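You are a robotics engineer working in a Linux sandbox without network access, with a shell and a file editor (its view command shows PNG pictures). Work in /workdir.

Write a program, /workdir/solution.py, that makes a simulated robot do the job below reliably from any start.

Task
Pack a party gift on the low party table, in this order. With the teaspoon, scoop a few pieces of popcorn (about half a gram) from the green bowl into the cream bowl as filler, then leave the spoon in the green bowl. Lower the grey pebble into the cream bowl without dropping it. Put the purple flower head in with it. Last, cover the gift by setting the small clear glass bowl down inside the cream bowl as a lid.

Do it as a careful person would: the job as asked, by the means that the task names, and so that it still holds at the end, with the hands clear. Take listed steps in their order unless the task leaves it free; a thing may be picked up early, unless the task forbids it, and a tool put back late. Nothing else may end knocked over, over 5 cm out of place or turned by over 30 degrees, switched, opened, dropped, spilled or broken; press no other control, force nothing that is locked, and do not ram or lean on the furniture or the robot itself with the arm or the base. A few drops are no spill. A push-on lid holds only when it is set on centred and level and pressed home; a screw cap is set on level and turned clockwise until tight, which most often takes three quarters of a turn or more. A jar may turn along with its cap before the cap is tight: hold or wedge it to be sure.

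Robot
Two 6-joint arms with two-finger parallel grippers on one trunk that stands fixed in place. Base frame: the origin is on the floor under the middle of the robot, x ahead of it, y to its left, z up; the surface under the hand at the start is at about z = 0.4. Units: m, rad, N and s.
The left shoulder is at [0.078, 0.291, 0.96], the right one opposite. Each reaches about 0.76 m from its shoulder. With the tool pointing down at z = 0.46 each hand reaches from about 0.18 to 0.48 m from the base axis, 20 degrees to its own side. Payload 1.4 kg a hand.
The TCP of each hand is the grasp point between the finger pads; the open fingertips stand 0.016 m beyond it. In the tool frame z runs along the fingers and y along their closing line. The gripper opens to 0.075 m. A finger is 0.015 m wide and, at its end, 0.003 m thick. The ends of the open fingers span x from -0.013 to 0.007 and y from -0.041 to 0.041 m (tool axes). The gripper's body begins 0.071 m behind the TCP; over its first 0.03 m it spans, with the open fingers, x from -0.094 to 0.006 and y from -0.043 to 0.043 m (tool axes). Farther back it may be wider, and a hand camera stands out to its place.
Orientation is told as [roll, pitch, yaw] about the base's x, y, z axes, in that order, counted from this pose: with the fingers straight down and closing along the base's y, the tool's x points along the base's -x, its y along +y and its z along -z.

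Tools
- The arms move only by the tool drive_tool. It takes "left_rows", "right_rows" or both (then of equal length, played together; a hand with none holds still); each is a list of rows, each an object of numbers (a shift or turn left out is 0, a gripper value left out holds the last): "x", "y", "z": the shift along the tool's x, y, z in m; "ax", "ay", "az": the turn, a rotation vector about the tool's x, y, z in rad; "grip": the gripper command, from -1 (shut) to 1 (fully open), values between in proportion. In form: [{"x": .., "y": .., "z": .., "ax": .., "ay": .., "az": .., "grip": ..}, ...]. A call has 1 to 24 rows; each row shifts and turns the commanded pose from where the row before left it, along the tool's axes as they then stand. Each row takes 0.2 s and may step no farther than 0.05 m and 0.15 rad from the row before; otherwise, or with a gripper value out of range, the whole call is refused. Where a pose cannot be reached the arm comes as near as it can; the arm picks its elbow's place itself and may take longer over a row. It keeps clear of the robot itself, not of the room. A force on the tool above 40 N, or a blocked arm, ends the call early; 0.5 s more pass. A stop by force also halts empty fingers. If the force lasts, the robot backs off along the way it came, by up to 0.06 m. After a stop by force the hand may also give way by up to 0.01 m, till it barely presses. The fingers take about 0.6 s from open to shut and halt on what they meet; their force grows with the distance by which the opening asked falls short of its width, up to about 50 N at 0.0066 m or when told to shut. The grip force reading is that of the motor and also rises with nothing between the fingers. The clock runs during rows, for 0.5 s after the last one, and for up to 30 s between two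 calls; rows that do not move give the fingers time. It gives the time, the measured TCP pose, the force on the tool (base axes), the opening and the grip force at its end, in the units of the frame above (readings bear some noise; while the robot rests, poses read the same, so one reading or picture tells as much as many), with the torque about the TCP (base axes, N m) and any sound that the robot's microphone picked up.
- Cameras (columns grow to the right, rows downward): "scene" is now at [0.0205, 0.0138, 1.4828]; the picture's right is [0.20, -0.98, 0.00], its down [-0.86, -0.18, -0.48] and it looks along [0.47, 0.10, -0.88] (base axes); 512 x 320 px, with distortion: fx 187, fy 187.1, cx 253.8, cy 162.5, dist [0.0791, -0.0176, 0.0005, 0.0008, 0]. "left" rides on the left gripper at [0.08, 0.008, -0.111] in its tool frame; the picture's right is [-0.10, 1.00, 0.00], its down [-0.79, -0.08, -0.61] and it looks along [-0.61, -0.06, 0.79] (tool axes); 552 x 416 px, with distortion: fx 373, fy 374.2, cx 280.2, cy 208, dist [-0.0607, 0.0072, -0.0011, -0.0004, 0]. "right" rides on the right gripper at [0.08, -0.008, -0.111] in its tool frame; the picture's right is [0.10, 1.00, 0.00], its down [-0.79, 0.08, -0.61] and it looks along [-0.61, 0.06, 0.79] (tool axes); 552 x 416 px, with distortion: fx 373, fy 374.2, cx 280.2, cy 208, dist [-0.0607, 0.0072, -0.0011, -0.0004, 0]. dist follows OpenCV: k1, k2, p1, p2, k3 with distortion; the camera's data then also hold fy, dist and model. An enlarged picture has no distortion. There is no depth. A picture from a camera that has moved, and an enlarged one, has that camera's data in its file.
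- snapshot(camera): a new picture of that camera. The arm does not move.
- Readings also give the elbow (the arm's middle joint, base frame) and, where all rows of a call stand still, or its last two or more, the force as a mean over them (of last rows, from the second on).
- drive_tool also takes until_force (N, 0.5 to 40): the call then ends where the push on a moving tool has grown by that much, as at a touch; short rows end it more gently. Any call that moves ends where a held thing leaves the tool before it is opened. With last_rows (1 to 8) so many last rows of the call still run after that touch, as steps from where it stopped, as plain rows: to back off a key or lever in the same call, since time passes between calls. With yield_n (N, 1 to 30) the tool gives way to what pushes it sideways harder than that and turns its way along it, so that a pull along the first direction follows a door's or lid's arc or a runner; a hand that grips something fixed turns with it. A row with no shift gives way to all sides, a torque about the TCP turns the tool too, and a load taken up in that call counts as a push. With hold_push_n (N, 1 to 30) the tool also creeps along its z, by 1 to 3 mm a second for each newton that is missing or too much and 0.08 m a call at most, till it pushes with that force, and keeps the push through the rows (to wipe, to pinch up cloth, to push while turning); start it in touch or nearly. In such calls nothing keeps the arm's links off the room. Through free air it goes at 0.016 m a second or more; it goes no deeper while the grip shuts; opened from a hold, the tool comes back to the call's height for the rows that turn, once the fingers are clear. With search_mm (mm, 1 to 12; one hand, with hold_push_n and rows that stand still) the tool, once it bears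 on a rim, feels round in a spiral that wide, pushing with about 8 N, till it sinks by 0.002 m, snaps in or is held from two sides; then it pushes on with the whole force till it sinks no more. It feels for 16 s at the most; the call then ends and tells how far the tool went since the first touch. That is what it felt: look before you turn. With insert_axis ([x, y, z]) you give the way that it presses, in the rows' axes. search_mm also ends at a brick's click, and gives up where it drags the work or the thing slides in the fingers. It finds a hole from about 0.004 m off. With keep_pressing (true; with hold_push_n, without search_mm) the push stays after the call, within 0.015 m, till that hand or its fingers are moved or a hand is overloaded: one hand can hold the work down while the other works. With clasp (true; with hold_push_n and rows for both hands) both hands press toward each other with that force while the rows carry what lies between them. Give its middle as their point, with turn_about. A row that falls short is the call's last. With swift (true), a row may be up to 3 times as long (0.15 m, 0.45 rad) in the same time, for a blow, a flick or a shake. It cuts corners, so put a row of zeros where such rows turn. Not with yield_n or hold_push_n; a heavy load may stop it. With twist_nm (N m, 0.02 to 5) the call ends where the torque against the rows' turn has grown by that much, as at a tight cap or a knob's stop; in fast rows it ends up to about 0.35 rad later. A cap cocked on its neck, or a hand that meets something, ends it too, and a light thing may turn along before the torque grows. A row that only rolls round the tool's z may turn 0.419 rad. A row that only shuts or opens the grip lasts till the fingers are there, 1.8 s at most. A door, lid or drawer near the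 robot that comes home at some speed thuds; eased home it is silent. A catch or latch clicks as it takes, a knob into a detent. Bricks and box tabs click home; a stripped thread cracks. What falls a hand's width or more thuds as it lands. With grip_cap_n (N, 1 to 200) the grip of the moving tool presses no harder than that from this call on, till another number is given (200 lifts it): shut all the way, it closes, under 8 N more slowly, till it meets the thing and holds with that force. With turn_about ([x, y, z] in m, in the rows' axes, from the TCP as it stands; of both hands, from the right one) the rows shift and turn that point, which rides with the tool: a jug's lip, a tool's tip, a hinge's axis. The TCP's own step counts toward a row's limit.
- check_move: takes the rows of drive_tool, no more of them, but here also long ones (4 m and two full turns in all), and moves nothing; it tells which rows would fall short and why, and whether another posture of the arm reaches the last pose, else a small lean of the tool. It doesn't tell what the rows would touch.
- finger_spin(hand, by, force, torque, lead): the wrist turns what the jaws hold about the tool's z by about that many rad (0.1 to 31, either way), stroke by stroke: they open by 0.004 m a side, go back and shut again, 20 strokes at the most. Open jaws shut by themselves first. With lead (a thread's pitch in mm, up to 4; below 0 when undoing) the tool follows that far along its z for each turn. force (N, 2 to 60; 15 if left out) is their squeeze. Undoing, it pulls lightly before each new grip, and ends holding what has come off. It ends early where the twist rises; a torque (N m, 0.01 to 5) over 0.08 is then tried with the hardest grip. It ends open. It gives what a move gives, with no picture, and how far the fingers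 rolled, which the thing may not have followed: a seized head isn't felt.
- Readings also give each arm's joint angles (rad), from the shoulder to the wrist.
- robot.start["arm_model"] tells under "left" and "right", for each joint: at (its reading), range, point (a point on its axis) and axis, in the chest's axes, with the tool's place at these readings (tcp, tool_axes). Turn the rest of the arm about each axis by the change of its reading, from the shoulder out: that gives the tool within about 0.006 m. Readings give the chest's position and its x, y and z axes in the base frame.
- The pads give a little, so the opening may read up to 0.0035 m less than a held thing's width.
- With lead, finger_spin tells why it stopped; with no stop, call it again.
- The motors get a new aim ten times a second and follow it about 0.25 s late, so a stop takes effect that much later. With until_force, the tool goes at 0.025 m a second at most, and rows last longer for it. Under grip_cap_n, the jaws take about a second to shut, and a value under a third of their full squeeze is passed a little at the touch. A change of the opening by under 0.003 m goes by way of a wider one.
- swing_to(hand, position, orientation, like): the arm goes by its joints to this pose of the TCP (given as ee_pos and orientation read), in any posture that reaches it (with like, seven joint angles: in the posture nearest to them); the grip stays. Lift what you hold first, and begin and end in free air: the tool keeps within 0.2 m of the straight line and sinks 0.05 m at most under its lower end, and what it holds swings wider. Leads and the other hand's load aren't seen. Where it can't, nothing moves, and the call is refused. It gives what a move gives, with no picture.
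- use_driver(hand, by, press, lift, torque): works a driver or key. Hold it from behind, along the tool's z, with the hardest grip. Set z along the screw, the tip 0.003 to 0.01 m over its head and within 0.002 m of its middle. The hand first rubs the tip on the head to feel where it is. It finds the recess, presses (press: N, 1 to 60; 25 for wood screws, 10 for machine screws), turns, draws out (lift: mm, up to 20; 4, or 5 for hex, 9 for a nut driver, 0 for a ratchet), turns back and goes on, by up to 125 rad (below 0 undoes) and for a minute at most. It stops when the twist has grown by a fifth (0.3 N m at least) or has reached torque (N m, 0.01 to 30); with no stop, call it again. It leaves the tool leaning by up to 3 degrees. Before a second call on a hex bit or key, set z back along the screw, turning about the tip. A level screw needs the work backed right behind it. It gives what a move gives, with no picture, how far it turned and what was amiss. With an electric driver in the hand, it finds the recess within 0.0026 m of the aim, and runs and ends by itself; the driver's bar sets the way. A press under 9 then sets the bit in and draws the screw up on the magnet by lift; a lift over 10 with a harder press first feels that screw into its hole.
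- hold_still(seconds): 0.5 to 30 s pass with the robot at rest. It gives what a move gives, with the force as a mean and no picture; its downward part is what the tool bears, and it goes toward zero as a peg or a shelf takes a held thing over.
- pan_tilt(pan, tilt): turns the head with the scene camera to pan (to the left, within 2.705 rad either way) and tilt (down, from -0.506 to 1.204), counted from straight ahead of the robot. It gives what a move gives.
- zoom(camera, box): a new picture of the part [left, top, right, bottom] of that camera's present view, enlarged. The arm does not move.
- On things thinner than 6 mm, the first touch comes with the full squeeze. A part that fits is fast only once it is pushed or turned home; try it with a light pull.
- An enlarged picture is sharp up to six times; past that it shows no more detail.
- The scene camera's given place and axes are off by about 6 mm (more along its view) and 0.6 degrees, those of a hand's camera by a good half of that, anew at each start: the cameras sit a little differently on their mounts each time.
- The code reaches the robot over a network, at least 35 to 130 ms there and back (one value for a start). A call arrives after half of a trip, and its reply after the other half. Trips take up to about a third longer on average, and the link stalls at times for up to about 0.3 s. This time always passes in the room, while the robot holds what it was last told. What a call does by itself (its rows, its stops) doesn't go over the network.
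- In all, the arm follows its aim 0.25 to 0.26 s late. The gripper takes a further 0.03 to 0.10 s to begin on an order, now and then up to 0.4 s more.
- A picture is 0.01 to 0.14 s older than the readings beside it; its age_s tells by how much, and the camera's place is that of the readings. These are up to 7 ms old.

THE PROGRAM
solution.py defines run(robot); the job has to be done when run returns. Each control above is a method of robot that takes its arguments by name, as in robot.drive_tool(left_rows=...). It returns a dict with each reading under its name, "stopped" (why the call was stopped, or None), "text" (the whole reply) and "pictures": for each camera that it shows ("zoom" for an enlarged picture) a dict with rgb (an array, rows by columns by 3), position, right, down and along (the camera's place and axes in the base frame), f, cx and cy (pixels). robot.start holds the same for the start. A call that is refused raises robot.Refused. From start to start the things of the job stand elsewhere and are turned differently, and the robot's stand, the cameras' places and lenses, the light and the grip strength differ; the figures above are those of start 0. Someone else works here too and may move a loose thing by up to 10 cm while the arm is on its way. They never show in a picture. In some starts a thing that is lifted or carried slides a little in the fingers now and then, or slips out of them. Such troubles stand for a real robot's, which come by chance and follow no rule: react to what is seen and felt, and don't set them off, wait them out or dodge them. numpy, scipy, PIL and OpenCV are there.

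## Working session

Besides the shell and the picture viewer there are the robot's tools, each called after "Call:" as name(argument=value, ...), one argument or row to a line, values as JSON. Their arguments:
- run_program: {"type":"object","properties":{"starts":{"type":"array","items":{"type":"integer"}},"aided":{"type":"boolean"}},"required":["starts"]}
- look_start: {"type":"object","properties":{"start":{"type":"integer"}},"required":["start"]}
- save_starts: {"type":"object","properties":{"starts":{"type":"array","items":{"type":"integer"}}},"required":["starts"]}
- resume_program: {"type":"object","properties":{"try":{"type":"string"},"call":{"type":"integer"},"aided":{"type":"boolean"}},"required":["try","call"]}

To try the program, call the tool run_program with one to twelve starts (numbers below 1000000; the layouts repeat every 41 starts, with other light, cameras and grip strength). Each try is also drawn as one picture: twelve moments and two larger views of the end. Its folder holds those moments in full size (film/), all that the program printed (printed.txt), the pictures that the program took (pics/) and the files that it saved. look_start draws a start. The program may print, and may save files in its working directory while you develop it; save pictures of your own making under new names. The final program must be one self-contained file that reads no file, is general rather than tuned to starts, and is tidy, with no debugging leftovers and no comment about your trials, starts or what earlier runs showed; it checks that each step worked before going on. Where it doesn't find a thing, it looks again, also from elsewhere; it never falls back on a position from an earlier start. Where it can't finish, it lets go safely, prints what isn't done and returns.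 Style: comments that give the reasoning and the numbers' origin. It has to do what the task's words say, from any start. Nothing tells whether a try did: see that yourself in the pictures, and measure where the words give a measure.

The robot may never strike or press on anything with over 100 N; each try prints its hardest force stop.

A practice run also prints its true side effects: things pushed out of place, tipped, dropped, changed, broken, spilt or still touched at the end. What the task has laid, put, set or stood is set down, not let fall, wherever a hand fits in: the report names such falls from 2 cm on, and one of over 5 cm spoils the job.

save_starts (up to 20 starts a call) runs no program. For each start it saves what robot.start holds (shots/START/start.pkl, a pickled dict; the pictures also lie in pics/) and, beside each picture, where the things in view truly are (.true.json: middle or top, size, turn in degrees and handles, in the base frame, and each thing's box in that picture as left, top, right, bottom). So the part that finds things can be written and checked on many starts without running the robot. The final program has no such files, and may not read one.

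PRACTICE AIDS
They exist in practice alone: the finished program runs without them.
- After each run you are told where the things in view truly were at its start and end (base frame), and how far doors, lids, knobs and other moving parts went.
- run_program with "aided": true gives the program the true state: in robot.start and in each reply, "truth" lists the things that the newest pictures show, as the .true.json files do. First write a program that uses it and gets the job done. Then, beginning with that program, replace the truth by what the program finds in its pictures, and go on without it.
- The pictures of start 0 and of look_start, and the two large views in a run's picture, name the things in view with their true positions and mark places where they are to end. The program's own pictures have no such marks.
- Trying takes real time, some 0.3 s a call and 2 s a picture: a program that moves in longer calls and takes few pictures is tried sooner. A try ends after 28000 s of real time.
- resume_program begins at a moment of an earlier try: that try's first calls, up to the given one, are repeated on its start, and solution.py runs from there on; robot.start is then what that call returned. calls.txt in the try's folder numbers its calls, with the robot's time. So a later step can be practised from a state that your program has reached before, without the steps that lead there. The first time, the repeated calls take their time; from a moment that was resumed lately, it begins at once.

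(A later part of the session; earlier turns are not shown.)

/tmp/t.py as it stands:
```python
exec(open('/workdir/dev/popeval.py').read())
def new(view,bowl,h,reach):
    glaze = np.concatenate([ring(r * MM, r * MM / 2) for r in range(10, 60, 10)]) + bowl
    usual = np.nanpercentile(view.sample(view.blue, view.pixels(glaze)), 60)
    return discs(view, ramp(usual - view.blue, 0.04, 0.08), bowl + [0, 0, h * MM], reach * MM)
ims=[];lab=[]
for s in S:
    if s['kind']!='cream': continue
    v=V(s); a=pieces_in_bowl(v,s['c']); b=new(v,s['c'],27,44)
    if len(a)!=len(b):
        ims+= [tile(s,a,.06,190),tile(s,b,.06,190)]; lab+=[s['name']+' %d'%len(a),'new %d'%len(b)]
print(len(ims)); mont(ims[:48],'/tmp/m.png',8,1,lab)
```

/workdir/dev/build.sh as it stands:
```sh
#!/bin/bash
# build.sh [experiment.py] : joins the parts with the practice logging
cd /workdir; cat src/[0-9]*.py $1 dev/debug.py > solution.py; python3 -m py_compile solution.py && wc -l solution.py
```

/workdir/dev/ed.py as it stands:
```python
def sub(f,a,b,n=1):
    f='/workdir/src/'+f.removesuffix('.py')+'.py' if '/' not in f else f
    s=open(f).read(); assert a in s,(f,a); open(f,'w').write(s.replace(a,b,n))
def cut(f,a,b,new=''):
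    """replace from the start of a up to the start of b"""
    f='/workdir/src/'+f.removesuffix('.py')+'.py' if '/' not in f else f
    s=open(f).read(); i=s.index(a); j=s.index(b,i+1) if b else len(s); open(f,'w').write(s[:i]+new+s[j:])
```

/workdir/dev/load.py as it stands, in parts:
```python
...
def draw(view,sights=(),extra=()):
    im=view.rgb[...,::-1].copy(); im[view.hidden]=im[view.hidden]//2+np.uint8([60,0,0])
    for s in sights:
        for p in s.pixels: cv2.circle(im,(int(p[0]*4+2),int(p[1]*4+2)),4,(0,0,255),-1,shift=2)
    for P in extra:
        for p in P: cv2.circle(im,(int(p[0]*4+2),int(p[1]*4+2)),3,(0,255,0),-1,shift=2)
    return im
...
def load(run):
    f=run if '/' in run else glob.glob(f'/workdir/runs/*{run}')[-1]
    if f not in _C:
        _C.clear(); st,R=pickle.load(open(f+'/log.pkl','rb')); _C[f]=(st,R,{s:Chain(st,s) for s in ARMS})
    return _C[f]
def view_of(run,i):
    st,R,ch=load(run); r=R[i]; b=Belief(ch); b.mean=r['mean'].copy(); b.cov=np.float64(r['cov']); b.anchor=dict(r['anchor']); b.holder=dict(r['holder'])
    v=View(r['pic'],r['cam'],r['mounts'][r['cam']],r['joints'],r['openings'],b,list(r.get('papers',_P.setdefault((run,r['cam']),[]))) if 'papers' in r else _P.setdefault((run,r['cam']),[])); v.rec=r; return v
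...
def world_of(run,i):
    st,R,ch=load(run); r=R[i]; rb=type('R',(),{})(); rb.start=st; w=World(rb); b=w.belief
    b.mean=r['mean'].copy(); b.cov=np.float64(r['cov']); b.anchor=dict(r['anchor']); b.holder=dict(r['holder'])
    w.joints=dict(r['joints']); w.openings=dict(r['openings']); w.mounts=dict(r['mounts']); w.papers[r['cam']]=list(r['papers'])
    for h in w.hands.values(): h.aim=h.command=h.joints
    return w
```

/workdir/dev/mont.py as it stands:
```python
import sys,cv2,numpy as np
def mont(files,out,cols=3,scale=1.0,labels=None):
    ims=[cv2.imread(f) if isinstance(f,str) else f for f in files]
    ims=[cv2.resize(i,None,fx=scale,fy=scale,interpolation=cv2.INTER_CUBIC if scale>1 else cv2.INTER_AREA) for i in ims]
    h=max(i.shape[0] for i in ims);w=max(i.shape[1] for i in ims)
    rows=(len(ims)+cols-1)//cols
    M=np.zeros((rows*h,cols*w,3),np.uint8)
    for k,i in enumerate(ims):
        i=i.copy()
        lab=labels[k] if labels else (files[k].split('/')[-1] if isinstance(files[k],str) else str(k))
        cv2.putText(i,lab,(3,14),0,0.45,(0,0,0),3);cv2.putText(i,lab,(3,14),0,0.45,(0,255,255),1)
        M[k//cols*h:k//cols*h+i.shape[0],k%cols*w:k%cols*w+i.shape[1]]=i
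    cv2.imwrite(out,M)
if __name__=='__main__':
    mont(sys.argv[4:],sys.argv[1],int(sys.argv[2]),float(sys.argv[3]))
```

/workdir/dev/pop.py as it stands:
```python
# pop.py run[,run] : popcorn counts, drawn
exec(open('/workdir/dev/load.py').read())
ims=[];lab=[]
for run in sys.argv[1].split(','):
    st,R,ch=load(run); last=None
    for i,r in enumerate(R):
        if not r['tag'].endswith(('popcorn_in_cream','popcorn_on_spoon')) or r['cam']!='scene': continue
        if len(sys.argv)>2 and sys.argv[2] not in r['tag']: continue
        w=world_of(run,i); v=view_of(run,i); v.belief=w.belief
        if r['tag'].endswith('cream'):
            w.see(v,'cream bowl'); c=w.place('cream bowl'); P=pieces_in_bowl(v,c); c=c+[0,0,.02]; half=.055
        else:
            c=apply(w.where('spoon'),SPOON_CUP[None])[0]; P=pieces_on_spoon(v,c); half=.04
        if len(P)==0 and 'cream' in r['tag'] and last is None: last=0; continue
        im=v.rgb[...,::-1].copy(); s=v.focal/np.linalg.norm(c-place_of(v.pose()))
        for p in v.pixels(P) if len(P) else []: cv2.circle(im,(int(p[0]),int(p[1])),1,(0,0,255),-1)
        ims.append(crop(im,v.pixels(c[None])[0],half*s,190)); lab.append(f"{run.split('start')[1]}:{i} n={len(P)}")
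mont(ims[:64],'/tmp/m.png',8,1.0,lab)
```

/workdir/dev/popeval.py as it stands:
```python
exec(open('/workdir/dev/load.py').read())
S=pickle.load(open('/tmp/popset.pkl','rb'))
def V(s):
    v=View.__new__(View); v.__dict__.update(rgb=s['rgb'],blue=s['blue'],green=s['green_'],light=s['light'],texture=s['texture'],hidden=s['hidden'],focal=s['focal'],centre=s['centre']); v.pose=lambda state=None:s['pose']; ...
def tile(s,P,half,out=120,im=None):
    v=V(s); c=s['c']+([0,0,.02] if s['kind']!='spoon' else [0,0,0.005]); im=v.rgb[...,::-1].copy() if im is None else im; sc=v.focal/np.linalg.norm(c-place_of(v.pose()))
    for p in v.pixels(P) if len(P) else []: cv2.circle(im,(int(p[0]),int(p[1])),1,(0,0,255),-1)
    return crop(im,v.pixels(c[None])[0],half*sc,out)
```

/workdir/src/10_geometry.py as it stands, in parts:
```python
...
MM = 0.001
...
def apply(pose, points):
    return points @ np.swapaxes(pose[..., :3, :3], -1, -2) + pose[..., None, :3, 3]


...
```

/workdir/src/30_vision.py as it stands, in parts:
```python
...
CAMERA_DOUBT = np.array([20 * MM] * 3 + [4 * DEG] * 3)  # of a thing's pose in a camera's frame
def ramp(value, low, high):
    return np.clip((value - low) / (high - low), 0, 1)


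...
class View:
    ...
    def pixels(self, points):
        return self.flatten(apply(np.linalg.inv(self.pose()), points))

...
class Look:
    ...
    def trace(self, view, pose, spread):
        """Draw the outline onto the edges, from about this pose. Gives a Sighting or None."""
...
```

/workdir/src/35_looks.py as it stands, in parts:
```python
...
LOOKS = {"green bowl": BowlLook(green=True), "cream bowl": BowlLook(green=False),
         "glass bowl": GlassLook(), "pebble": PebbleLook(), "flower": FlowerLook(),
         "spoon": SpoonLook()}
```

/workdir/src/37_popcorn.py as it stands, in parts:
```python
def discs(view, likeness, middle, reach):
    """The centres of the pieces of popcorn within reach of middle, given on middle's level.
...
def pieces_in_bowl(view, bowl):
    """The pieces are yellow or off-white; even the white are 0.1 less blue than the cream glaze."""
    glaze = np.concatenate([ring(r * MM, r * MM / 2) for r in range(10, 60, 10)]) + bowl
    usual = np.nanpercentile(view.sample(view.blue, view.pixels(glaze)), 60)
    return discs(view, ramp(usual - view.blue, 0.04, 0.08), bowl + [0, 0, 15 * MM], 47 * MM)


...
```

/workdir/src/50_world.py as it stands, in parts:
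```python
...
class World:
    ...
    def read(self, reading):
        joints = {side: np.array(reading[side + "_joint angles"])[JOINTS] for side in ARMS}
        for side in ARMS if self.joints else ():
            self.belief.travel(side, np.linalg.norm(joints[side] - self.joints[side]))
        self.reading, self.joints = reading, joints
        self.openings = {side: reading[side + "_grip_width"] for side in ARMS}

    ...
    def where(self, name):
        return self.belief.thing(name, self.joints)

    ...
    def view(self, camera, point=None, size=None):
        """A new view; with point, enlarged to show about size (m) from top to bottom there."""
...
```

View /tmp/m.png

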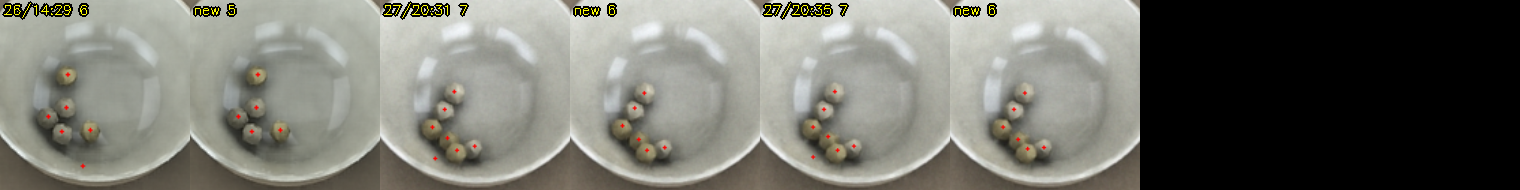

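```bash
cd /workdir; cat > /tmp/e.py <<'E'
exec(open('/workdir/dev/ed.py').read())
sub('37_popcorn','''    return discs(view, ramp(usual - view.blue, 0.04, 0.08), bowl + [0, 0, 15 * MM], 47 * MM)''','''    # The head looks in from behind, so pieces high on the wall seem to lie 5 mm farther ahead.
    return discs(view, ramp(usual - view.blue, 0.04, 0.08), bowl + [5 * MM, 0, 15 * MM], 44 * MM)''')
E
python /tmp/e.py; sed -i 's/a=pieces_in_bowl(v,s\[.c.\]); b=new(v,s\[.c.\],27,44)/a=pieces_in_bowl(v,s["c"]); b=new(v,s["c"],15,47)/' /tmp/t.py; python /tmp/t.py; dev/build.sh; python -c "import solution"
```

```text
6
2279 solution.py
```

Call:
run_program(
  starts=[11,28,29,31,32,33,34,35,36,37],
  aided=true,
)

```text
start 11: the program ran to its end; ended at 581 s after 399 calls; force stops 0; side effects: none; picture: runs/028_start11/film.png
truly, at the start (base frame, m): teaspoon middle [0.545, -0.272, 0.407], turned -78.0 degrees; snack bowl middle [0.426, -0.154, 0.431], turned 83.0 degrees; snack bowl middle [0.421, 0.03, 0.431], turned -95.0 degrees; painted pebble middle [0.491, 0.19, 0.416], turned 180.0 degrees; fresh flower head middle [0.482, 0.327, 0.406], turned 53.0 degrees; glass rinse bowl middle [0.49, 0.19, 0.42], turned 180.0 degrees; fine paint brush middle [0.392, 0.228, 0.403], turned 0.0 degrees; fine paint brush middle [0.385, 0.226, 0.403], turned 0.0 degrees; fine paint brush middle [0.378, 0.224, 0.403], turned 0.0 degrees; fine paint brush middle [0.371, 0.222, 0.403], turned -1.0 degrees; fine paint brush middle [0.363, 0.22, 0.403], turned -1.0 degrees; fine paint brush middle [0.356, 0.228, 0.403], turned -1.0 degrees; fine paint brush middle [0.349, 0.226, 0.403], turned -1.0 degrees; glass goblet middle [0.688, 0.049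, 0.49], turned 100.0 degrees; large clay pot middle [0.767, 0.193, 0.476], turned 33.0 degrees; large clay saucer middle [0.767, 0.193, 0.411], turned -67.0 degrees
truly, at the end (base frame, m): teaspoon middle [0.412, -0.186, 0.444], turned 71.0 degrees; snack bowl middle [0.426, -0.154, 0.431], turned 83.0 degrees; snack bowl middle [0.423, 0.029, 0.431], turned -94.0 degrees; glass rinse bowl middle [0.428, 0.021, 0.449], turned 140.0 degrees; fine paint brush middle [0.356, 0.228, 0.403], turned -1.0 degrees; fine paint brush middle [0.349, 0.226, 0.403], turned -1.0 degrees; fine paint brush middle [0.392, 0.228, 0.403], turned 0.0 degrees; fine paint brush middle [0.385, 0.226, 0.403], turned 0.0 degrees; fine paint brush middle [0.378, 0.224, 0.403], turned 0.0 degrees; fine paint brush middle [0.371, 0.222, 0.403], turned -1.0 degrees; fine paint brush middle [0.363, 0.22, 0.403], turned -1.0 degrees
truly, parts that move: candle switch slides from 0 (shut) to 9 (open) mm: 9 at the start, 9 to 9 on the way, 9 at the end; flip lid turns from 0 (shut) to 150 (open) degrees: -0 at the start, -0 to -0 on the way, -0 at the end; flip lid turns from 0 (shut) to 150 (open) degrees: -0 at the start, -0 to -0 on the way, -0 at the end; flip lid turns from 0 (shut) to 150 (open) degrees: -0 at the start, -0 to -0 on the way, -0 at the end; flip lid turns from 0 (shut) to 150 (open) degrees: -0 at the start, -0 to -0 on the way, -0 at the end; flip lid turns from 0 (shut) to 150 (open) degrees: -0 at the start, -0 to -0 on the way, -0 at the end
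The gift is packed.

start 28: the program ran to its end; ended at 463 s after 309 calls; force stops 0; side effects: none; picture: runs/028_start28/film.png
truly, at the start (base frame, m): teaspoon middle [0.362, -0.321, 0.407], turned -176.0 degrees; snack bowl middle [0.36, -0.102, 0.431], turned -85.0 degrees; snack bowl middle [0.41, 0.076, 0.431], turned -90.0 degrees; painted pebble middle [0.442, 0.239, 0.416], turned 180.0 degrees; fresh flower head middle [0.558, 0.287, 0.406], turned 136.0 degrees; glass rinse bowl middle [0.44, 0.24, 0.42], turned 180.0 degrees; fine paint brush middle [0.342, 0.277, 0.403], turned 0.0 degrees; fine paint brush middle [0.335, 0.275, 0.403], turned 0.0 degrees; fine paint brush middle [0.328, 0.273, 0.403], turned 0.0 degrees; fine paint brush middle [0.321, 0.271, 0.403], turned -1.0 degrees; fine paint brush middle [0.313, 0.269, 0.403], turned -1.0 degrees; fine paint brush middle [0.306, 0.277, 0.403], turned -1.0 degrees; fine paint brush middle [0.299, 0.275, 0.403], turned -1.0 degrees; flameless candle middle [0.673, -0.066, 0.473], turned -30.0 degrees; flip lid middle [0.76, -0.108, 0.548], turned to -0.0 degrees (shut 0.0, open 150.0); flip lid middle [0.766, -0.142, 0.548], turned to -0.0 degrees (shut 0.0, open 150.0)
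truly, at the end (base frame, m): teaspoon middle [0.353, -0.137, 0.444], turned 83.0 degrees; snack bowl middle [0.36, -0.102, 0.431], turned -85.0 degrees; snack bowl middle [0.41, 0.076, 0.431], turned -90.0 degrees; glass rinse bowl middle [0.416, 0.07, 0.454], turned 143.0 degrees; fine paint brush middle [0.342, 0.277, 0.403], turned 0.0 degrees; fine paint brush middle [0.335, 0.275, 0.403], turned 0.0 degrees; fine paint brush middle [0.306, 0.277, 0.403], turned -1.0 degrees; fine paint brush middle [0.328, 0.273, 0.403], turned 0.0 degrees; fine paint brush middle [0.321, 0.271, 0.403], turned -1.0 degrees; fine paint brush middle [0.299, 0.275, 0.403], turned -1.0 degrees; fine paint brush middle [0.313, 0.269, 0.403], turned -1.0 degrees
truly, parts that move: flip lid turns from 0 (shut) to 150 (open) degrees: -0 at the start, -0 to -0 on the way, -0 at the end; flip lid turns from 0 (shut) to 150 (open) degrees: -0 at the start, -0 to -0 on the way, -0 at the end; candle switch slides from 0 (shut) to 9 (open) mm: 9 at the start, 9 to 9 on the way, 9 at the end; flip lid turns from 0 (shut) to 150 (open) degrees: -0 at the start, -0 to -0 on the way, -0 at the end
The gift is packed.

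start 29: the program ran to its end; ended at 373 s after 261 calls; force stops 0; side effects: none; picture: runs/028_start29/film.png
truly, at the start (base frame, m): teaspoon middle [0.54, -0.282, 0.407], turned 92.0 degrees; snack bowl middle [0.388, -0.154, 0.431], turned -106.0 degrees; snack bowl middle [0.387, 0.034, 0.431], turned -82.0 degrees; painted pebble middle [0.442, 0.189, 0.416], turned 180.0 degrees; fresh flower head middle [0.552, 0.223, 0.406], turned -82.0 degrees; glass rinse bowl middle [0.44, 0.19, 0.42], turned 180.0 degrees; fine paint brush middle [0.342, 0.227, 0.403], turned 0.0 degrees; fine paint brush middle [0.335, 0.225, 0.403], turned 0.0 degrees; fine paint brush middle [0.328, 0.223, 0.403], turned 0.0 degrees; fine paint brush middle [0.321, 0.221, 0.403], turned -1.0 degrees; fine paint brush middle [0.313, 0.219, 0.403], turned -1.0 degrees; fine paint brush middle [0.306, 0.227, 0.403], turned -1.0 degrees; fine paint brush middle [0.299, 0.225, 0.403], turned -1.0 degrees; flameless candle middle [0.673, -0.116, 0.473], turned -30.0 degrees; flip lid middle [0.76, -0.158, 0.548], turned to -0.0 degrees (shut 0.0, open 150.0); flip lid middle [0.766, -0.192, 0.548], turned to -0.0 degrees (shut 0.0, open 150.0)
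truly, at the end (base frame, m): teaspoon middle [0.373, -0.185, 0.444], turned 80.0 degrees; snack bowl middle [0.388, -0.154, 0.431], turned -106.0 degrees; snack bowl middle [0.387, 0.034, 0.431], turned -82.0 degrees; glass rinse bowl middle [0.387, 0.034, 0.449], turned 103.0 degrees; fine paint brush middle [0.342, 0.227, 0.403], turned 0.0 degrees; fine paint brush middle [0.335, 0.225, 0.403], turned 0.0 degrees; fine paint brush middle [0.306, 0.227, 0.403], turned -1.0 degrees; fine paint brush middle [0.328, 0.223, 0.403], turned 0.0 degrees; fine paint brush middle [0.299, 0.225, 0.403], turned -1.0 degrees; fine paint brush middle [0.321, 0.221, 0.403], turned -1.0 degrees; fine paint brush middle [0.313, 0.219, 0.403], turned -1.0 degrees
truly, parts that move: flip lid turns from 0 (shut) to 150 (open) degrees: -0 at the start, -0 to -0 on the way, -0 at the end; flip lid turns from 0 (shut) to 150 (open) degrees: -0 at the start, -0 to -0 on the way, -0 at the end; candle switch slides from 0 (shut) to 9 (open) mm: 9 at the start, 9 to 9 on the way, 9 at the end; flip lid turns from 0 (shut) to 150 (open) degrees: -0 at the start, -0 to -0 on the way, -0 at the end; flip lid turns from 0 (shut) to 150 (open) degrees: -0 at the start, -0 to -0 on the way, -0 at the end
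The gift is packed.

start 31: the program ran to its end; ended at 393 s after 273 calls; force stops 0; side effects: none; picture: runs/028_start31/film.png
truly, at the start (base frame, m): teaspoon middle [0.372, -0.34, 0.407], turned -73.0 degrees; snack bowl middle [0.448, -0.134, 0.431], turned -2.0 degrees; snack bowl middle [0.45, 0.03, 0.431], turned -180.0 degrees; painted pebble middle [0.491, 0.19, 0.416], turned 180.0 degrees; fresh flower head middle [0.504, 0.315, 0.406], turned -99.0 degrees; glass rinse bowl middle [0.49, 0.19, 0.42], turned 180.0 degrees; fine paint brush middle [0.385, 0.226, 0.403], turned 0.0 degrees; fine paint brush middle [0.392, 0.228, 0.403], turned 0.0 degrees; fine paint brush middle [0.378, 0.224, 0.403], turned 0.0 degrees; fine paint brush middle [0.371, 0.222, 0.403], turned -1.0 degrees; fine paint brush middle [0.363, 0.22, 0.403], turned -1.0 degrees; fine paint brush middle [0.356, 0.228, 0.403], turned -1.0 degrees; fine paint brush middle [0.349, 0.226, 0.403], turned -1.0 degrees; flameless candle middle [0.723, -0.116, 0.473], turned -30.0 degrees; glass goblet middle [0.688, 0.049, 0.49], turned 100.0 degrees; candle switch middle [0.709, -0.141, 0.424], slid to 0.009 (shut 0.0, open 0.009)
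truly, at the end (base frame, m): teaspoon middle [0.441, -0.167, 0.443], turned 71.0 degrees; snack bowl middle [0.448, -0.134, 0.431], turned -2.0 degrees; snack bowl middle [0.45, 0.03, 0.431], turned -180.0 degrees; glass rinse bowl middle [0.456, 0.025, 0.45], turned 154.0 degrees; fine paint brush middle [0.356, 0.228, 0.403], turned -1.0 degrees; fine paint brush middle [0.349, 0.226, 0.403], turned -1.0 degrees; fine paint brush middle [0.392, 0.228, 0.403], turned 0.0 degrees; fine paint brush middle [0.385, 0.226, 0.403], turned 0.0 degrees; fine paint brush middle [0.378, 0.224, 0.403], turned 0.0 degrees; fine paint brush middle [0.371, 0.222, 0.403], turned -1.0 degrees; fine paint brush middle [0.363, 0.22, 0.403], turned -1.0 degrees
truly, parts that move: candle switch slides from 0 (shut) to 9 (open) mm: 9 at the start, 9 to 9 on the way, 9 at the end; flip lid turns from 0 (shut) to 150 (open) degrees: -0 at the start, -0 to -0 on the way, -0 at the end; flip lid turns from 0 (shut) to 150 (open) degrees: -0 at the start, -0 to -0 on the way, -0 at the end; flip lid turns from 0 (shut) to 150 (open) degrees: -0 at the start, -0 to -0 on the way, -0 at the end; flip lid turns from 0 (shut) to 150 (open) degrees: -0 at the start, -0 to -0 on the way, -0 at the end; flip lid turns from 0 (shut) to 150 (open) degrees: -0 at the start, -0 to -0 on the way, -0 at the end
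The gift is packed.

start 32: the program ran to its end; ended at 442 s after 311 calls; force stops 0; side effects: none; picture: runs/028_start32/film.png
truly, at the start (base frame, m): teaspoon middle [0.404, -0.356, 0.407], turned 37.0 degrees; snack bowl middle [0.448, -0.149, 0.431], turned -61.0 degrees; snack bowl middle [0.429, 0.039, 0.431], turned 1.0 degrees; painted pebble middle [0.491, 0.19, 0.416], turned 180.0 degrees; fresh flower head middle [0.611, 0.255, 0.406], turned -74.0 degrees; glass rinse bowl middle [0.49, 0.19, 0.42], turned 180.0 degrees; fine paint brush middle [0.392, 0.228, 0.403], turned 0.0 degrees; fine paint brush middle [0.385, 0.226, 0.403], turned 0.0 degrees; fine paint brush middle [0.378, 0.224, 0.403], turned 0.0 degrees; fine paint brush middle [0.371, 0.222, 0.403], turned -1.0 degrees; fine paint brush middle [0.363, 0.22, 0.403], turned -1.0 degrees; fine paint brush middle [0.356, 0.228, 0.403], turned -1.0 degrees; fine paint brush middle [0.349, 0.226, 0.403], turned -1.0 degrees; flameless candle middle [0.723, -0.116, 0.473], turned -30.0 degrees; glass goblet middle [0.688, 0.049, 0.49], turned 100.0 degrees; candle switch middle [0.709, -0.141, 0.424], slid to 0.009 (shut 0.0, open 0.009)
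truly, at the end (base frame, m): teaspoon middle [0.433, -0.181, 0.444], turned 73.0 degrees; snack bowl middle [0.448, -0.149, 0.431], turned -61.0 degrees; snack bowl middle [0.43, 0.04, 0.431], turned -1.0 degrees; glass rinse bowl middle [0.433, 0.033, 0.448], turned 145.0 degrees; fine paint brush middle [0.356, 0.228, 0.403], turned -1.0 degrees; fine paint brush middle [0.349, 0.226, 0.403], turned -1.0 degrees; fine paint brush middle [0.392, 0.228, 0.403], turned 0.0 degrees; fine paint brush middle [0.385, 0.226, 0.403], turned 0.0 degrees; fine paint brush middle [0.378, 0.224, 0.403], turned 0.0 degrees; fine paint brush middle [0.371, 0.222, 0.403], turned -1.0 degrees; fine paint brush middle [0.363, 0.22, 0.403], turned -1.0 degrees
truly, parts that move: candle switch slides from 0 (shut) to 9 (open) mm: 9 at the start, 9 to 9 on the way, 9 at the end; flip lid turns from 0 (shut) to 150 (open) degrees: -0 at the start, -0 to -0 on the way, -0 at the end; flip lid turns from 0 (shut) to 150 (open) degrees: -0 at the start, -0 to -0 on the way, -0 at the end; flip lid turns from 0 (shut) to 150 (open) degrees: -0 at the start, -0 to -0 on the way, -0 at the end; flip lid turns from 0 (shut) to 150 (open) degrees: -0 at the start, -0 to -0 on the way, -0 at the end; flip lid turns from 0 (shut) to 150 (open) degrees: -0 at the start, -0 to -0 on the way, -0 at the end
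The gift is packed.

start 33: the program ran to its end; ended at 424 s after 302 calls; force stops 0; side effects: none; picture: runs/028_start33/film.png
truly, at the start (base frame, m): teaspoon middle [0.53, -0.353, 0.407], turned 21.0 degrees; snack bowl middle [0.503, -0.154, 0.431], turned -108.0 degrees; snack bowl middle [0.5, 0.03, 0.431], turned -180.0 degrees; painted pebble middle [0.541, 0.19, 0.416], turned 180.0 degrees; fresh flower head middle [0.515, 0.295, 0.406], turned -96.0 degrees; glass rinse bowl middle [0.54, 0.19, 0.42], turned 180.0 degrees; fine paint brush middle [0.399, 0.226, 0.403], turned -1.0 degrees; fine paint brush middle [0.413, 0.22, 0.403], turned -1.0 degrees; fine paint brush middle [0.406, 0.228, 0.403], turned -1.0 degrees; fine paint brush middle [0.421, 0.222, 0.403], turned -1.0 degrees; fine paint brush middle [0.428, 0.224, 0.403], turned 0.0 degrees; fine paint brush middle [0.435, 0.226, 0.403], turned 0.0 degrees; fine paint brush middle [0.442, 0.228, 0.403], turned 0.0 degrees
truly, at the end (base frame, m): teaspoon middle [0.511, -0.184, 0.443], turned 109.0 degrees; snack bowl middle [0.503, -0.154, 0.431], turned -108.0 degrees; snack bowl middle [0.504, 0.027, 0.431], turned 180.0 degrees; fresh flower head middle [0.471, 0.021, 0.424], turned -45.0 degrees; glass rinse bowl middle [0.514, 0.024, 0.447], turned 161.0 degrees; fine paint brush middle [0.406, 0.228, 0.403], turned -1.0 degrees; fine paint brush middle [0.399, 0.226, 0.403], turned -1.0 degrees; fine paint brush middle [0.413, 0.22, 0.403], turned -1.0 degrees; fine paint brush middle [0.421, 0.222, 0.403], turned -1.0 degrees; fine paint brush middle [0.428, 0.224, 0.403], turned 0.0 degrees; fine paint brush middle [0.435, 0.226, 0.403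], turned 0.0 degrees; fine paint brush middle [0.442, 0.228, 0.403], turned 0.0 degrees
truly, parts that move: candle switch slides from 0 (shut) to 9 (open) mm: 9 at the start, 9 to 9 on the way, 9 at the end; flip lid turns from 0 (shut) to 150 (open) degrees: -0 at the start, -0 to -0 on the way, -0 at the end; flip lid turns from 0 (shut) to 150 (open) degrees: -0 at the start, -0 to -0 on the way, -0 at the end; flip lid turns from 0 (shut) to 150 (open) degrees: -0 at the start, -0 to -0 on the way, -0 at the end; flip lid turns from 0 (shut) to 150 (open) degrees: -0 at the start, -0 to -0 on the way, -0 at the end; flip lid turns from 0 (shut) to 150 (open) degrees: -0 at the start, -0 to -0 on the way, -0 at the end
The gift is packed.

start 34: the program ran to its end; ended at 413 s after 292 calls; force stops 0; side effects: none; picture: runs/028_start34/film.png
truly, at the start (base frame, m): teaspoon middle [0.582, -0.333, 0.407], turned -5.0 degrees; snack bowl middle [0.415, -0.148, 0.431], turned 160.0 degrees; snack bowl middle [0.45, 0.03, 0.431], turned 180.0 degrees; painted pebble middle [0.492, 0.189, 0.416], turned 180.0 degrees; fresh flower head middle [0.601, 0.298, 0.406], turned 172.0 degrees; glass rinse bowl middle [0.49, 0.19, 0.42], turned 180.0 degrees; fine paint brush middle [0.363, 0.219, 0.403], turned -1.0 degrees; fine paint brush middle [0.349, 0.225, 0.403], turned -1.0 degrees; fine paint brush middle [0.356, 0.227, 0.403], turned -1.0 degrees; fine paint brush middle [0.371, 0.221, 0.403], turned -1.0 degrees; fine paint brush middle [0.378, 0.223, 0.403], turned 0.0 degrees; fine paint brush middle [0.385, 0.225, 0.403], turned 0.0 degrees; fine paint brush middle [0.392, 0.227, 0.403], turned 0.0 degrees
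truly, at the end (base frame, m): teaspoon middle [0.402, -0.181, 0.444], turned 74.0 degrees; snack bowl middle [0.415, -0.148, 0.431], turned 160.0 degrees; snack bowl middle [0.449, 0.031, 0.431], turned -180.0 degrees; glass rinse bowl middle [0.457, 0.029, 0.447], turned 148.0 degrees; fine paint brush middle [0.356, 0.227, 0.403], turned -1.0 degrees; fine paint brush middle [0.349, 0.225, 0.403], turned -1.0 degrees; fine paint brush middle [0.392, 0.227, 0.403], turned 0.0 degrees; fine paint brush middle [0.385, 0.225, 0.403], turned 0.0 degrees; fine paint brush middle [0.378, 0.223, 0.403], turned 0.0 degrees; fine paint brush middle [0.371, 0.221, 0.403], turned -1.0 degrees; fine paint brush middle [0.363, 0.219, 0.403], turned -1.0 degrees
truly, parts that move: candle switch slides from 0 (shut) to 9 (open) mm: 9 at the start, 9 to 9 on the way, 9 at the end; flip lid turns from 0 (shut) to 150 (open) degrees: -0 at the start, -0 to -0 on the way, -0 at the end; flip lid turns from 0 (shut) to 150 (open) degrees: -0 at the start, -0 to -0 on the way, -0 at the end; flip lid turns from 0 (shut) to 150 (open) degrees: -0 at the start, -0 to -0 on the way, -0 at the end; flip lid turns from 0 (shut) to 150 (open) degrees: -0 at the start, -0 to -0 on the way, -0 at the end
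set_lid: the cream bowl is not where it was
The gift is packed.

start 35: the program ran to its end; ended at 420 s after 313 calls; force stops 0; side effects: none; picture: runs/028_start35/film.png
truly, at the start (base frame, m): teaspoon middle [0.394, -0.395, 0.407], turned 153.0 degrees; snack bowl middle [0.448, -0.156, 0.431], turned -35.0 degrees; snack bowl middle [0.468, 0.038, 0.431], turned -94.0 degrees; painted pebble middle [0.491, 0.19, 0.416], turned 180.0 degrees; fresh flower head middle [0.59, 0.306, 0.406], turned 121.0 degrees; glass rinse bowl middle [0.49, 0.19, 0.42], turned 180.0 degrees; fine paint brush middle [0.392, 0.228, 0.403], turned 0.0 degrees; fine paint brush middle [0.385, 0.226, 0.403], turned 0.0 degrees; fine paint brush middle [0.378, 0.224, 0.403], turned 0.0 degrees; fine paint brush middle [0.371, 0.222, 0.403], turned -1.0 degrees; fine paint brush middle [0.363, 0.22, 0.403], turned -1.0 degrees; fine paint brush middle [0.356, 0.228, 0.403], turned -1.0 degrees; fine paint brush middle [0.349, 0.226, 0.403], turned -1.0 degrees; glass goblet middle [0.688, 0.049, 0.49], turned 100.0 degrees; flameless candle middle [0.723, -0.116, 0.473], turned -30.0 degrees; flip lid middle [0.81, -0.158, 0.548], turned to -0.0 degrees (shut 0.0, open 150.0)
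truly, at the end (base frame, m): teaspoon middle [0.431, -0.185, 0.444], turned 73.0 degrees; snack bowl middle [0.448, -0.156, 0.431], turned -34.0 degrees; snack bowl middle [0.468, 0.038, 0.431], turned -94.0 degrees; glass rinse bowl middle [0.477, 0.033, 0.455], turned 168.0 degrees; fine paint brush middle [0.356, 0.228, 0.403], turned -1.0 degrees; fine paint brush middle [0.349, 0.226, 0.403], turned -1.0 degrees; fine paint brush middle [0.392, 0.228, 0.403], turned 0.0 degrees; fine paint brush middle [0.385, 0.226, 0.403], turned 0.0 degrees; fine paint brush middle [0.378, 0.224, 0.403], turned 0.0 degrees; fine paint brush middle [0.371, 0.222, 0.403], turned -1.0 degrees; fine paint brush middle [0.363, 0.22, 0.403], turned -1.0 degrees
truly, parts that move: flip lid turns from 0 (shut) to 150 (open) degrees: -0 at the start, -0 to -0 on the way, -0 at the end; flip lid turns from 0 (shut) to 150 (open) degrees: -0 at the start, -0 to -0 on the way, -0 at the end; flip lid turns from 0 (shut) to 150 (open) degrees: -0 at the start, -0 to -0 on the way, -0 at the end; candle switch slides from 0 (shut) to 9 (open) mm: 9 at the start, 9 to 9 on the way, 9 at the end; flip lid turns from 0 (shut) to 150 (open) degrees: -0 at the start, -0 to -0 on the way, -0 at the end; flip lid turns from 0 (shut) to 150 (open) degrees: -0 at the start, -0 to -0 on the way, -0 at the end
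scoop_popcorn: the spoon is not where it was
set_lid: the cream bowl is not where it was
The gift is packed.

start 36: the program ran to its end; ended at 379 s after 267 calls; force stops 0; side effects: none; picture: runs/028_start36/film.png
truly, at the start (base frame, m): teaspoon middle [0.516, -0.278, 0.407], turned 80.0 degrees; snack bowl middle [0.391, -0.15, 0.431], turned -89.0 degrees; snack bowl middle [0.373, 0.043, 0.431], turned 3.0 degrees; painted pebble middle [0.441, 0.19, 0.416], turned 180.0 degrees; fresh flower head middle [0.498, 0.319, 0.406], turned -34.0 degrees; glass rinse bowl middle [0.44, 0.19, 0.42], turned 180.0 degrees; fine paint brush middle [0.342, 0.228, 0.403], turned 0.0 degrees; fine paint brush middle [0.335, 0.226, 0.403], turned 0.0 degrees; fine paint brush middle [0.328, 0.224, 0.403], turned 0.0 degrees; fine paint brush middle [0.321, 0.222, 0.403], turned -1.0 degrees; fine paint brush middle [0.313, 0.22, 0.403], turned -1.0 degrees; fine paint brush middle [0.306, 0.228, 0.403], turned -1.0 degrees; fine paint brush middle [0.299, 0.226, 0.403], turned -1.0 degrees; glass goblet middle [0.638, 0.049, 0.49], turned 100.0 degrees; large clay pot middle [0.717, 0.193, 0.476], turned 33.0 degrees; large clay saucer middle [0.717, 0.193, 0.411], turned -67.0 degrees
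truly, at the end (base frame, m): teaspoon middle [0.381, -0.179, 0.443], turned 75.0 degrees; snack bowl middle [0.391, -0.15, 0.431], turned -89.0 degrees; snack bowl middle [0.373, 0.043, 0.431], turned 3.0 degrees; glass rinse bowl middle [0.373, 0.046, 0.447], turned 144.0 degrees; fine paint brush middle [0.342, 0.228, 0.403], turned 0.0 degrees; fine paint brush middle [0.335, 0.226, 0.403], turned 0.0 degrees; fine paint brush middle [0.306, 0.228, 0.403], turned -1.0 degrees; fine paint brush middle [0.328, 0.224, 0.403], turned 0.0 degrees; fine paint brush middle [0.299, 0.226, 0.403], turned -1.0 degrees; fine paint brush middle [0.321, 0.222, 0.403], turned -1.0 degrees; fine paint brush middle [0.313, 0.22, 0.403], turned -1.0 degrees
truly, parts that move: candle switch slides from 0 (shut) to 9 (open) mm: 9 at the start, 9 to 9 on the way, 9 at the end; flip lid turns from 0 (shut) to 150 (open) degrees: -0 at the start, -0 to -0 on the way, -0 at the end; flip lid turns from 0 (shut) to 150 (open) degrees: -0 at the start, -0 to -0 on the way, -0 at the end; flip lid turns from 0 (shut) to 150 (open) degrees: -0 at the start, -0 to -0 on the way, -0 at the end; flip lid turns from 0 (shut) to 150 (open) degrees: -0 at the start, -0 to -0 on the way, -0 at the end; flip lid turns from 0 (shut) to 150 (open) degrees: -0 at the start, -0 to -0 on the way, -0 at the end; flip lid turns from 0 (shut) to 150 (open) degrees: -0 at the start, -0 to -0 on the way, -0 at the end
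The gift is packed.

start 37: the program ran to its end; ended at 551 s after 355 calls; force stops 0; side effects: none; picture: runs/028_start37/film.png
truly, at the start (base frame, m): teaspoon middle [0.584, -0.363, 0.407], turned -118.0 degrees; snack bowl middle [0.44, -0.18, 0.431], turned 180.0 degrees; snack bowl middle [0.45, -0.02, 0.431], turned 180.0 degrees; painted pebble middle [0.491, 0.139, 0.416], turned 180.0 degrees; fresh flower head middle [0.503, 0.261, 0.406], turned 78.0 degrees; glass rinse bowl middle [0.49, 0.14, 0.42], turned 180.0 degrees; fine paint brush middle [0.363, 0.169, 0.403], turned -1.0 degrees; fine paint brush middle [0.371, 0.171, 0.403], turned -1.0 degrees; fine paint brush middle [0.378, 0.173, 0.403], turned 0.0 degrees; fine paint brush middle [0.385, 0.175, 0.403], turned 0.0 degrees; fine paint brush middle [0.392, 0.177, 0.403], turned 0.0 degrees; fine paint brush middle [0.356, 0.177, 0.403], turned -1.0 degrees; fine paint brush middle [0.349, 0.175, 0.403], turned -1.0 degrees; glass goblet middle [0.688, -0.001, 0.49], turned 100.0 degrees; flameless candle middle [0.723, -0.166, 0.473], turned -30.0 degrees; candle switch middle [0.709, -0.192, 0.424], slid to 0.009 (shut 0.0, open 0.009)
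truly, at the end (base frame, m): teaspoon middle [0.431, -0.213, 0.444], turned 77.0 degrees; snack bowl middle [0.44, -0.18, 0.431], turned 180.0 degrees; snack bowl middle [0.45, -0.02, 0.431], turned 180.0 degrees; painted pebble middle [0.445, -0.03, 0.415], turned 116.0 degrees; fresh flower head middle [0.48, -0.011, 0.424], turned 83.0 degrees; glass rinse bowl middle [0.506, 0.134, 0.42], turned 178.0 degrees; fine paint brush middle [0.356, 0.177, 0.403], turned -1.0 degrees; fine paint brush middle [0.349, 0.175, 0.403], turned -1.0 degrees; fine paint brush middle [0.392, 0.177, 0.403], turned 0.0 degrees; fine paint brush middle [0.385, 0.175, 0.403], turned 0.0 degrees; fine paint brush middle [0.378, 0.173, 0.403], turned 0.0 degrees; fine paint brush middle [0.371, 0.171, 0.403], turned -1.0 degrees; fine paint brush middle [0.363, 0.169, 0.403], turned -1.0 degrees
truly, parts that move: candle switch slides from 0 (shut) to 9 (open) mm: 9 at the start, 9 to 9 on the way, 9 at the end; flip lid turns from 0 (shut) to 150 (open) degrees: -0 at the start, -0 to -0 on the way, -0 at the end; flip lid turns from 0 (shut) to 150 (open) degrees: -0 at the start, -0 to -0 on the way, -0 at the end; flip lid turns from 0 (shut) to 150 (open) degrees: -0 at the start, -0 to -0 on the way, -0 at the end; flip lid turns from 0 (shut) to 150 (open) degrees: -0 at the start, -0 to -0 on the way, -0 at the end; flip lid turns from 0 (shut) to 150 (open) degrees: -0 at the start, -0 to -0 on the way, -0 at the end; flip lid turns from 0 (shut) to 150 (open) degrees: -0 at the start, -0 to -0 on the way, -0 at the end
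set_lid: the cream bowl is not where it was
set_lid: the cream bowl is not where it was
set_lid: the cream bowl is not where it was
Not done: cover the gift with the glass bowl
```

```bash
cd /workdir; python dev/sum.py 028 | cut -c1-330; python - <<'E'
exec(open('/workdir/dev/load.py').read())
ims=[];lab=[]
for run in sorted(glob.glob('/workdir/runs/028_*')):
    st,R,ch=load(run); k=0
    for i,r in enumerate(R):
        if r['tag'].startswith('over_cream/has') and r['cam']=='left' and r['holder'].get('glass bowl'):
            k+=1
            if k>2: continue
            w=world_of(run,i); v=view_of(run,i); n='cream bowl'
            s=LOOKS[n].trace(v,w.where(n),CAMERA_DOUBT)
            ims.append(draw(v,[s] if s else [],extra=[v.pixels(apply(w.where(n),LOOKS[n].points[::5]))])); lab.append(f"{run[-2:]}:{i} "+(f"{s.share:.2f} {s.shown:.2f}" if s else 'none'))
mont(ims[:20],'/tmp/m.png',5,0.58,lab)
E
```

```text
start11 shifting_plan w4.6 T-5.4 flatten_spoon w5.8 r18x-20t4/1 set_down T-2.9 flatten_spoon w5.8 r19x-21t4/1 c0 s2 c1 s1 c2 s0 c2 s0 c2 s1 c3 s0 c3 s1 c4 c4 w39.4 T-5.0 c4 w47.4 w5.6 T24.4
start28 shifting_plan w5.2 T-5.8 flatten_spoon w6.0 r5x-22t4/0 c0 s1 c1 s0 c1 s1 c2 s3 c5 c5 w39.0 T-2.7 c6 w47.8 w2.6 T31.6
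start29 shifting_plan w4.8 T-5.0 flatten_spoon w5.8 r1x-18t3/1 c0 s4 c3 s1 c4 c4 w39.1 T-2.1 c4 w44.9 w4.8 T31.8
start31 w5.8 r1x-21t1/1 c0 s3 c3 s0 c3 s0 c3 s0 c3 s1 c4 c4 w39.1 T-1.9 c3 w47.9 w2.7 moved@357.0 moved@359.5 T28.0
start32 w5.5 [58.4 spoon [6.2 2.2 0.6] yaw 39.0 36 tilt 14 1 w 5.5] r10x-19t14/1 c0 s3 c3 s2 c4 c4 w39.1 T1.3 c3 make_way w2.9 rake_flower T14.6 rake_flower T-4.5 rake_flower F-4.6 set_down T-2.3 w47.3 w2.9 T37.5
start33 w5.5 [60.7 spoon [-0.7 -0.6 0.3] yaw 24.0 21 tilt 19 0 w 5.5] r13x-18t19/0 set_down T-2.2 flatten_spoon w5.5 r6x-15t5/1 c0 s1 c1 s2 c3 s2 c5 c5 w38.9 T6.1 c5 w47.5 w3.1 T19.5
start34 w5.7 r2x-18t2/1 c0 s3 c3 s1 c4 c4 w38.9 T-2.3 c4 make_way w2.7 rake_flower T-0.1 set_down T-2.5 w47.3 w2.7 moved@365.0 moved@367.5 moved@370.1 search [378.7 over_cream the cream bowl is not where it was] w2.7 T27.5
start35 shifting_plan moved@46.2 [46.2 pinch_spoon the spoon is not where it was] shifting_plan w5.2 T-1.8 flatten_spoon w5.6 [128.2 spoon [4.8 4.5 0.3] yaw 69.0 66 tilt 19 0 w 5.6] r12x-18t19/0 [130.2 spoon [-0.8 3.2 0.2] yaw 82.0 78 tilt 19 5 w 5.6] c0 [130.2 spoon [-0.9 3.3 0.1] yaw 82.0 78 tilt 19 5 w 5.6] [151.6 spoon [-1. 
start36 shifting_plan w4.8 T-8.2 flatten_spoon w5.8 r5x-17t7/1 c0 s3 c2 s2 c4 c4 w38.8 T-0.8 c3 w47.3 w5.8 T33.5
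start37 shifting_plan draw_in shifting_plan flatten_spoon w4.6 T7.8 flatten_spoon w5.9 r4x-22t9/1 c0 s3 c2 s3 c3 s2 c4 c4 w39.5 T-2.6 c4 w47.3 w2.8 moved@449.3 moved@452.1 moved@455.0 search [464.6 over_cream the cream bowl is not where it was] w2.8 moved@476.8 moved@479.7 moved@482.6 search [492.2 glass bowl [-16.6 -4.4 4.5] ya
```

View /tmp/m.png

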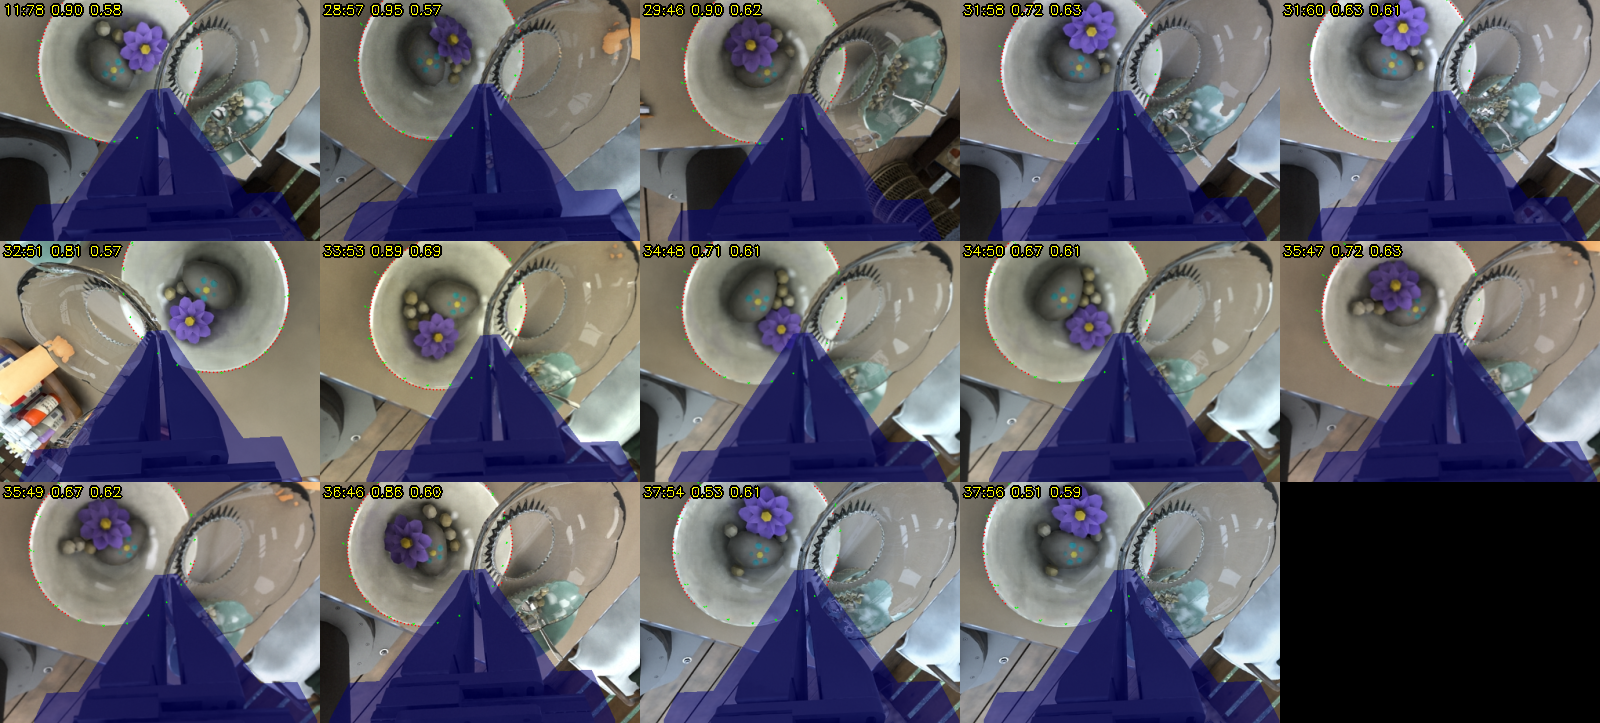

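```bash
cd /workdir; python dev/pop.py 028_start37,028_start29,028_start36,028_start32,028_start11,028_start35,028_start28; python dev/sum.py 028 | grep start35 | sed 's/\[[0-9.]* spoon \[[^]]*\][^]]*\]//g'
```

```text
start35 shifting_plan moved@46.2 [46.2 pinch_spoon the spoon is not where it was] shifting_plan w5.2 T-1.8 flatten_spoon w5.6  r12x-18t19/0  c0   s4   c4 c4 w38.9 T-3.3 c4 make_way w2.6 rake_flower T6.4 set_down T0.2 w46.6 w4.8 moved@374.1 moved@376.8 moved@379.6 search [388.4 over_cream the cream bowl is not where it was] w4.8 T32.5
```

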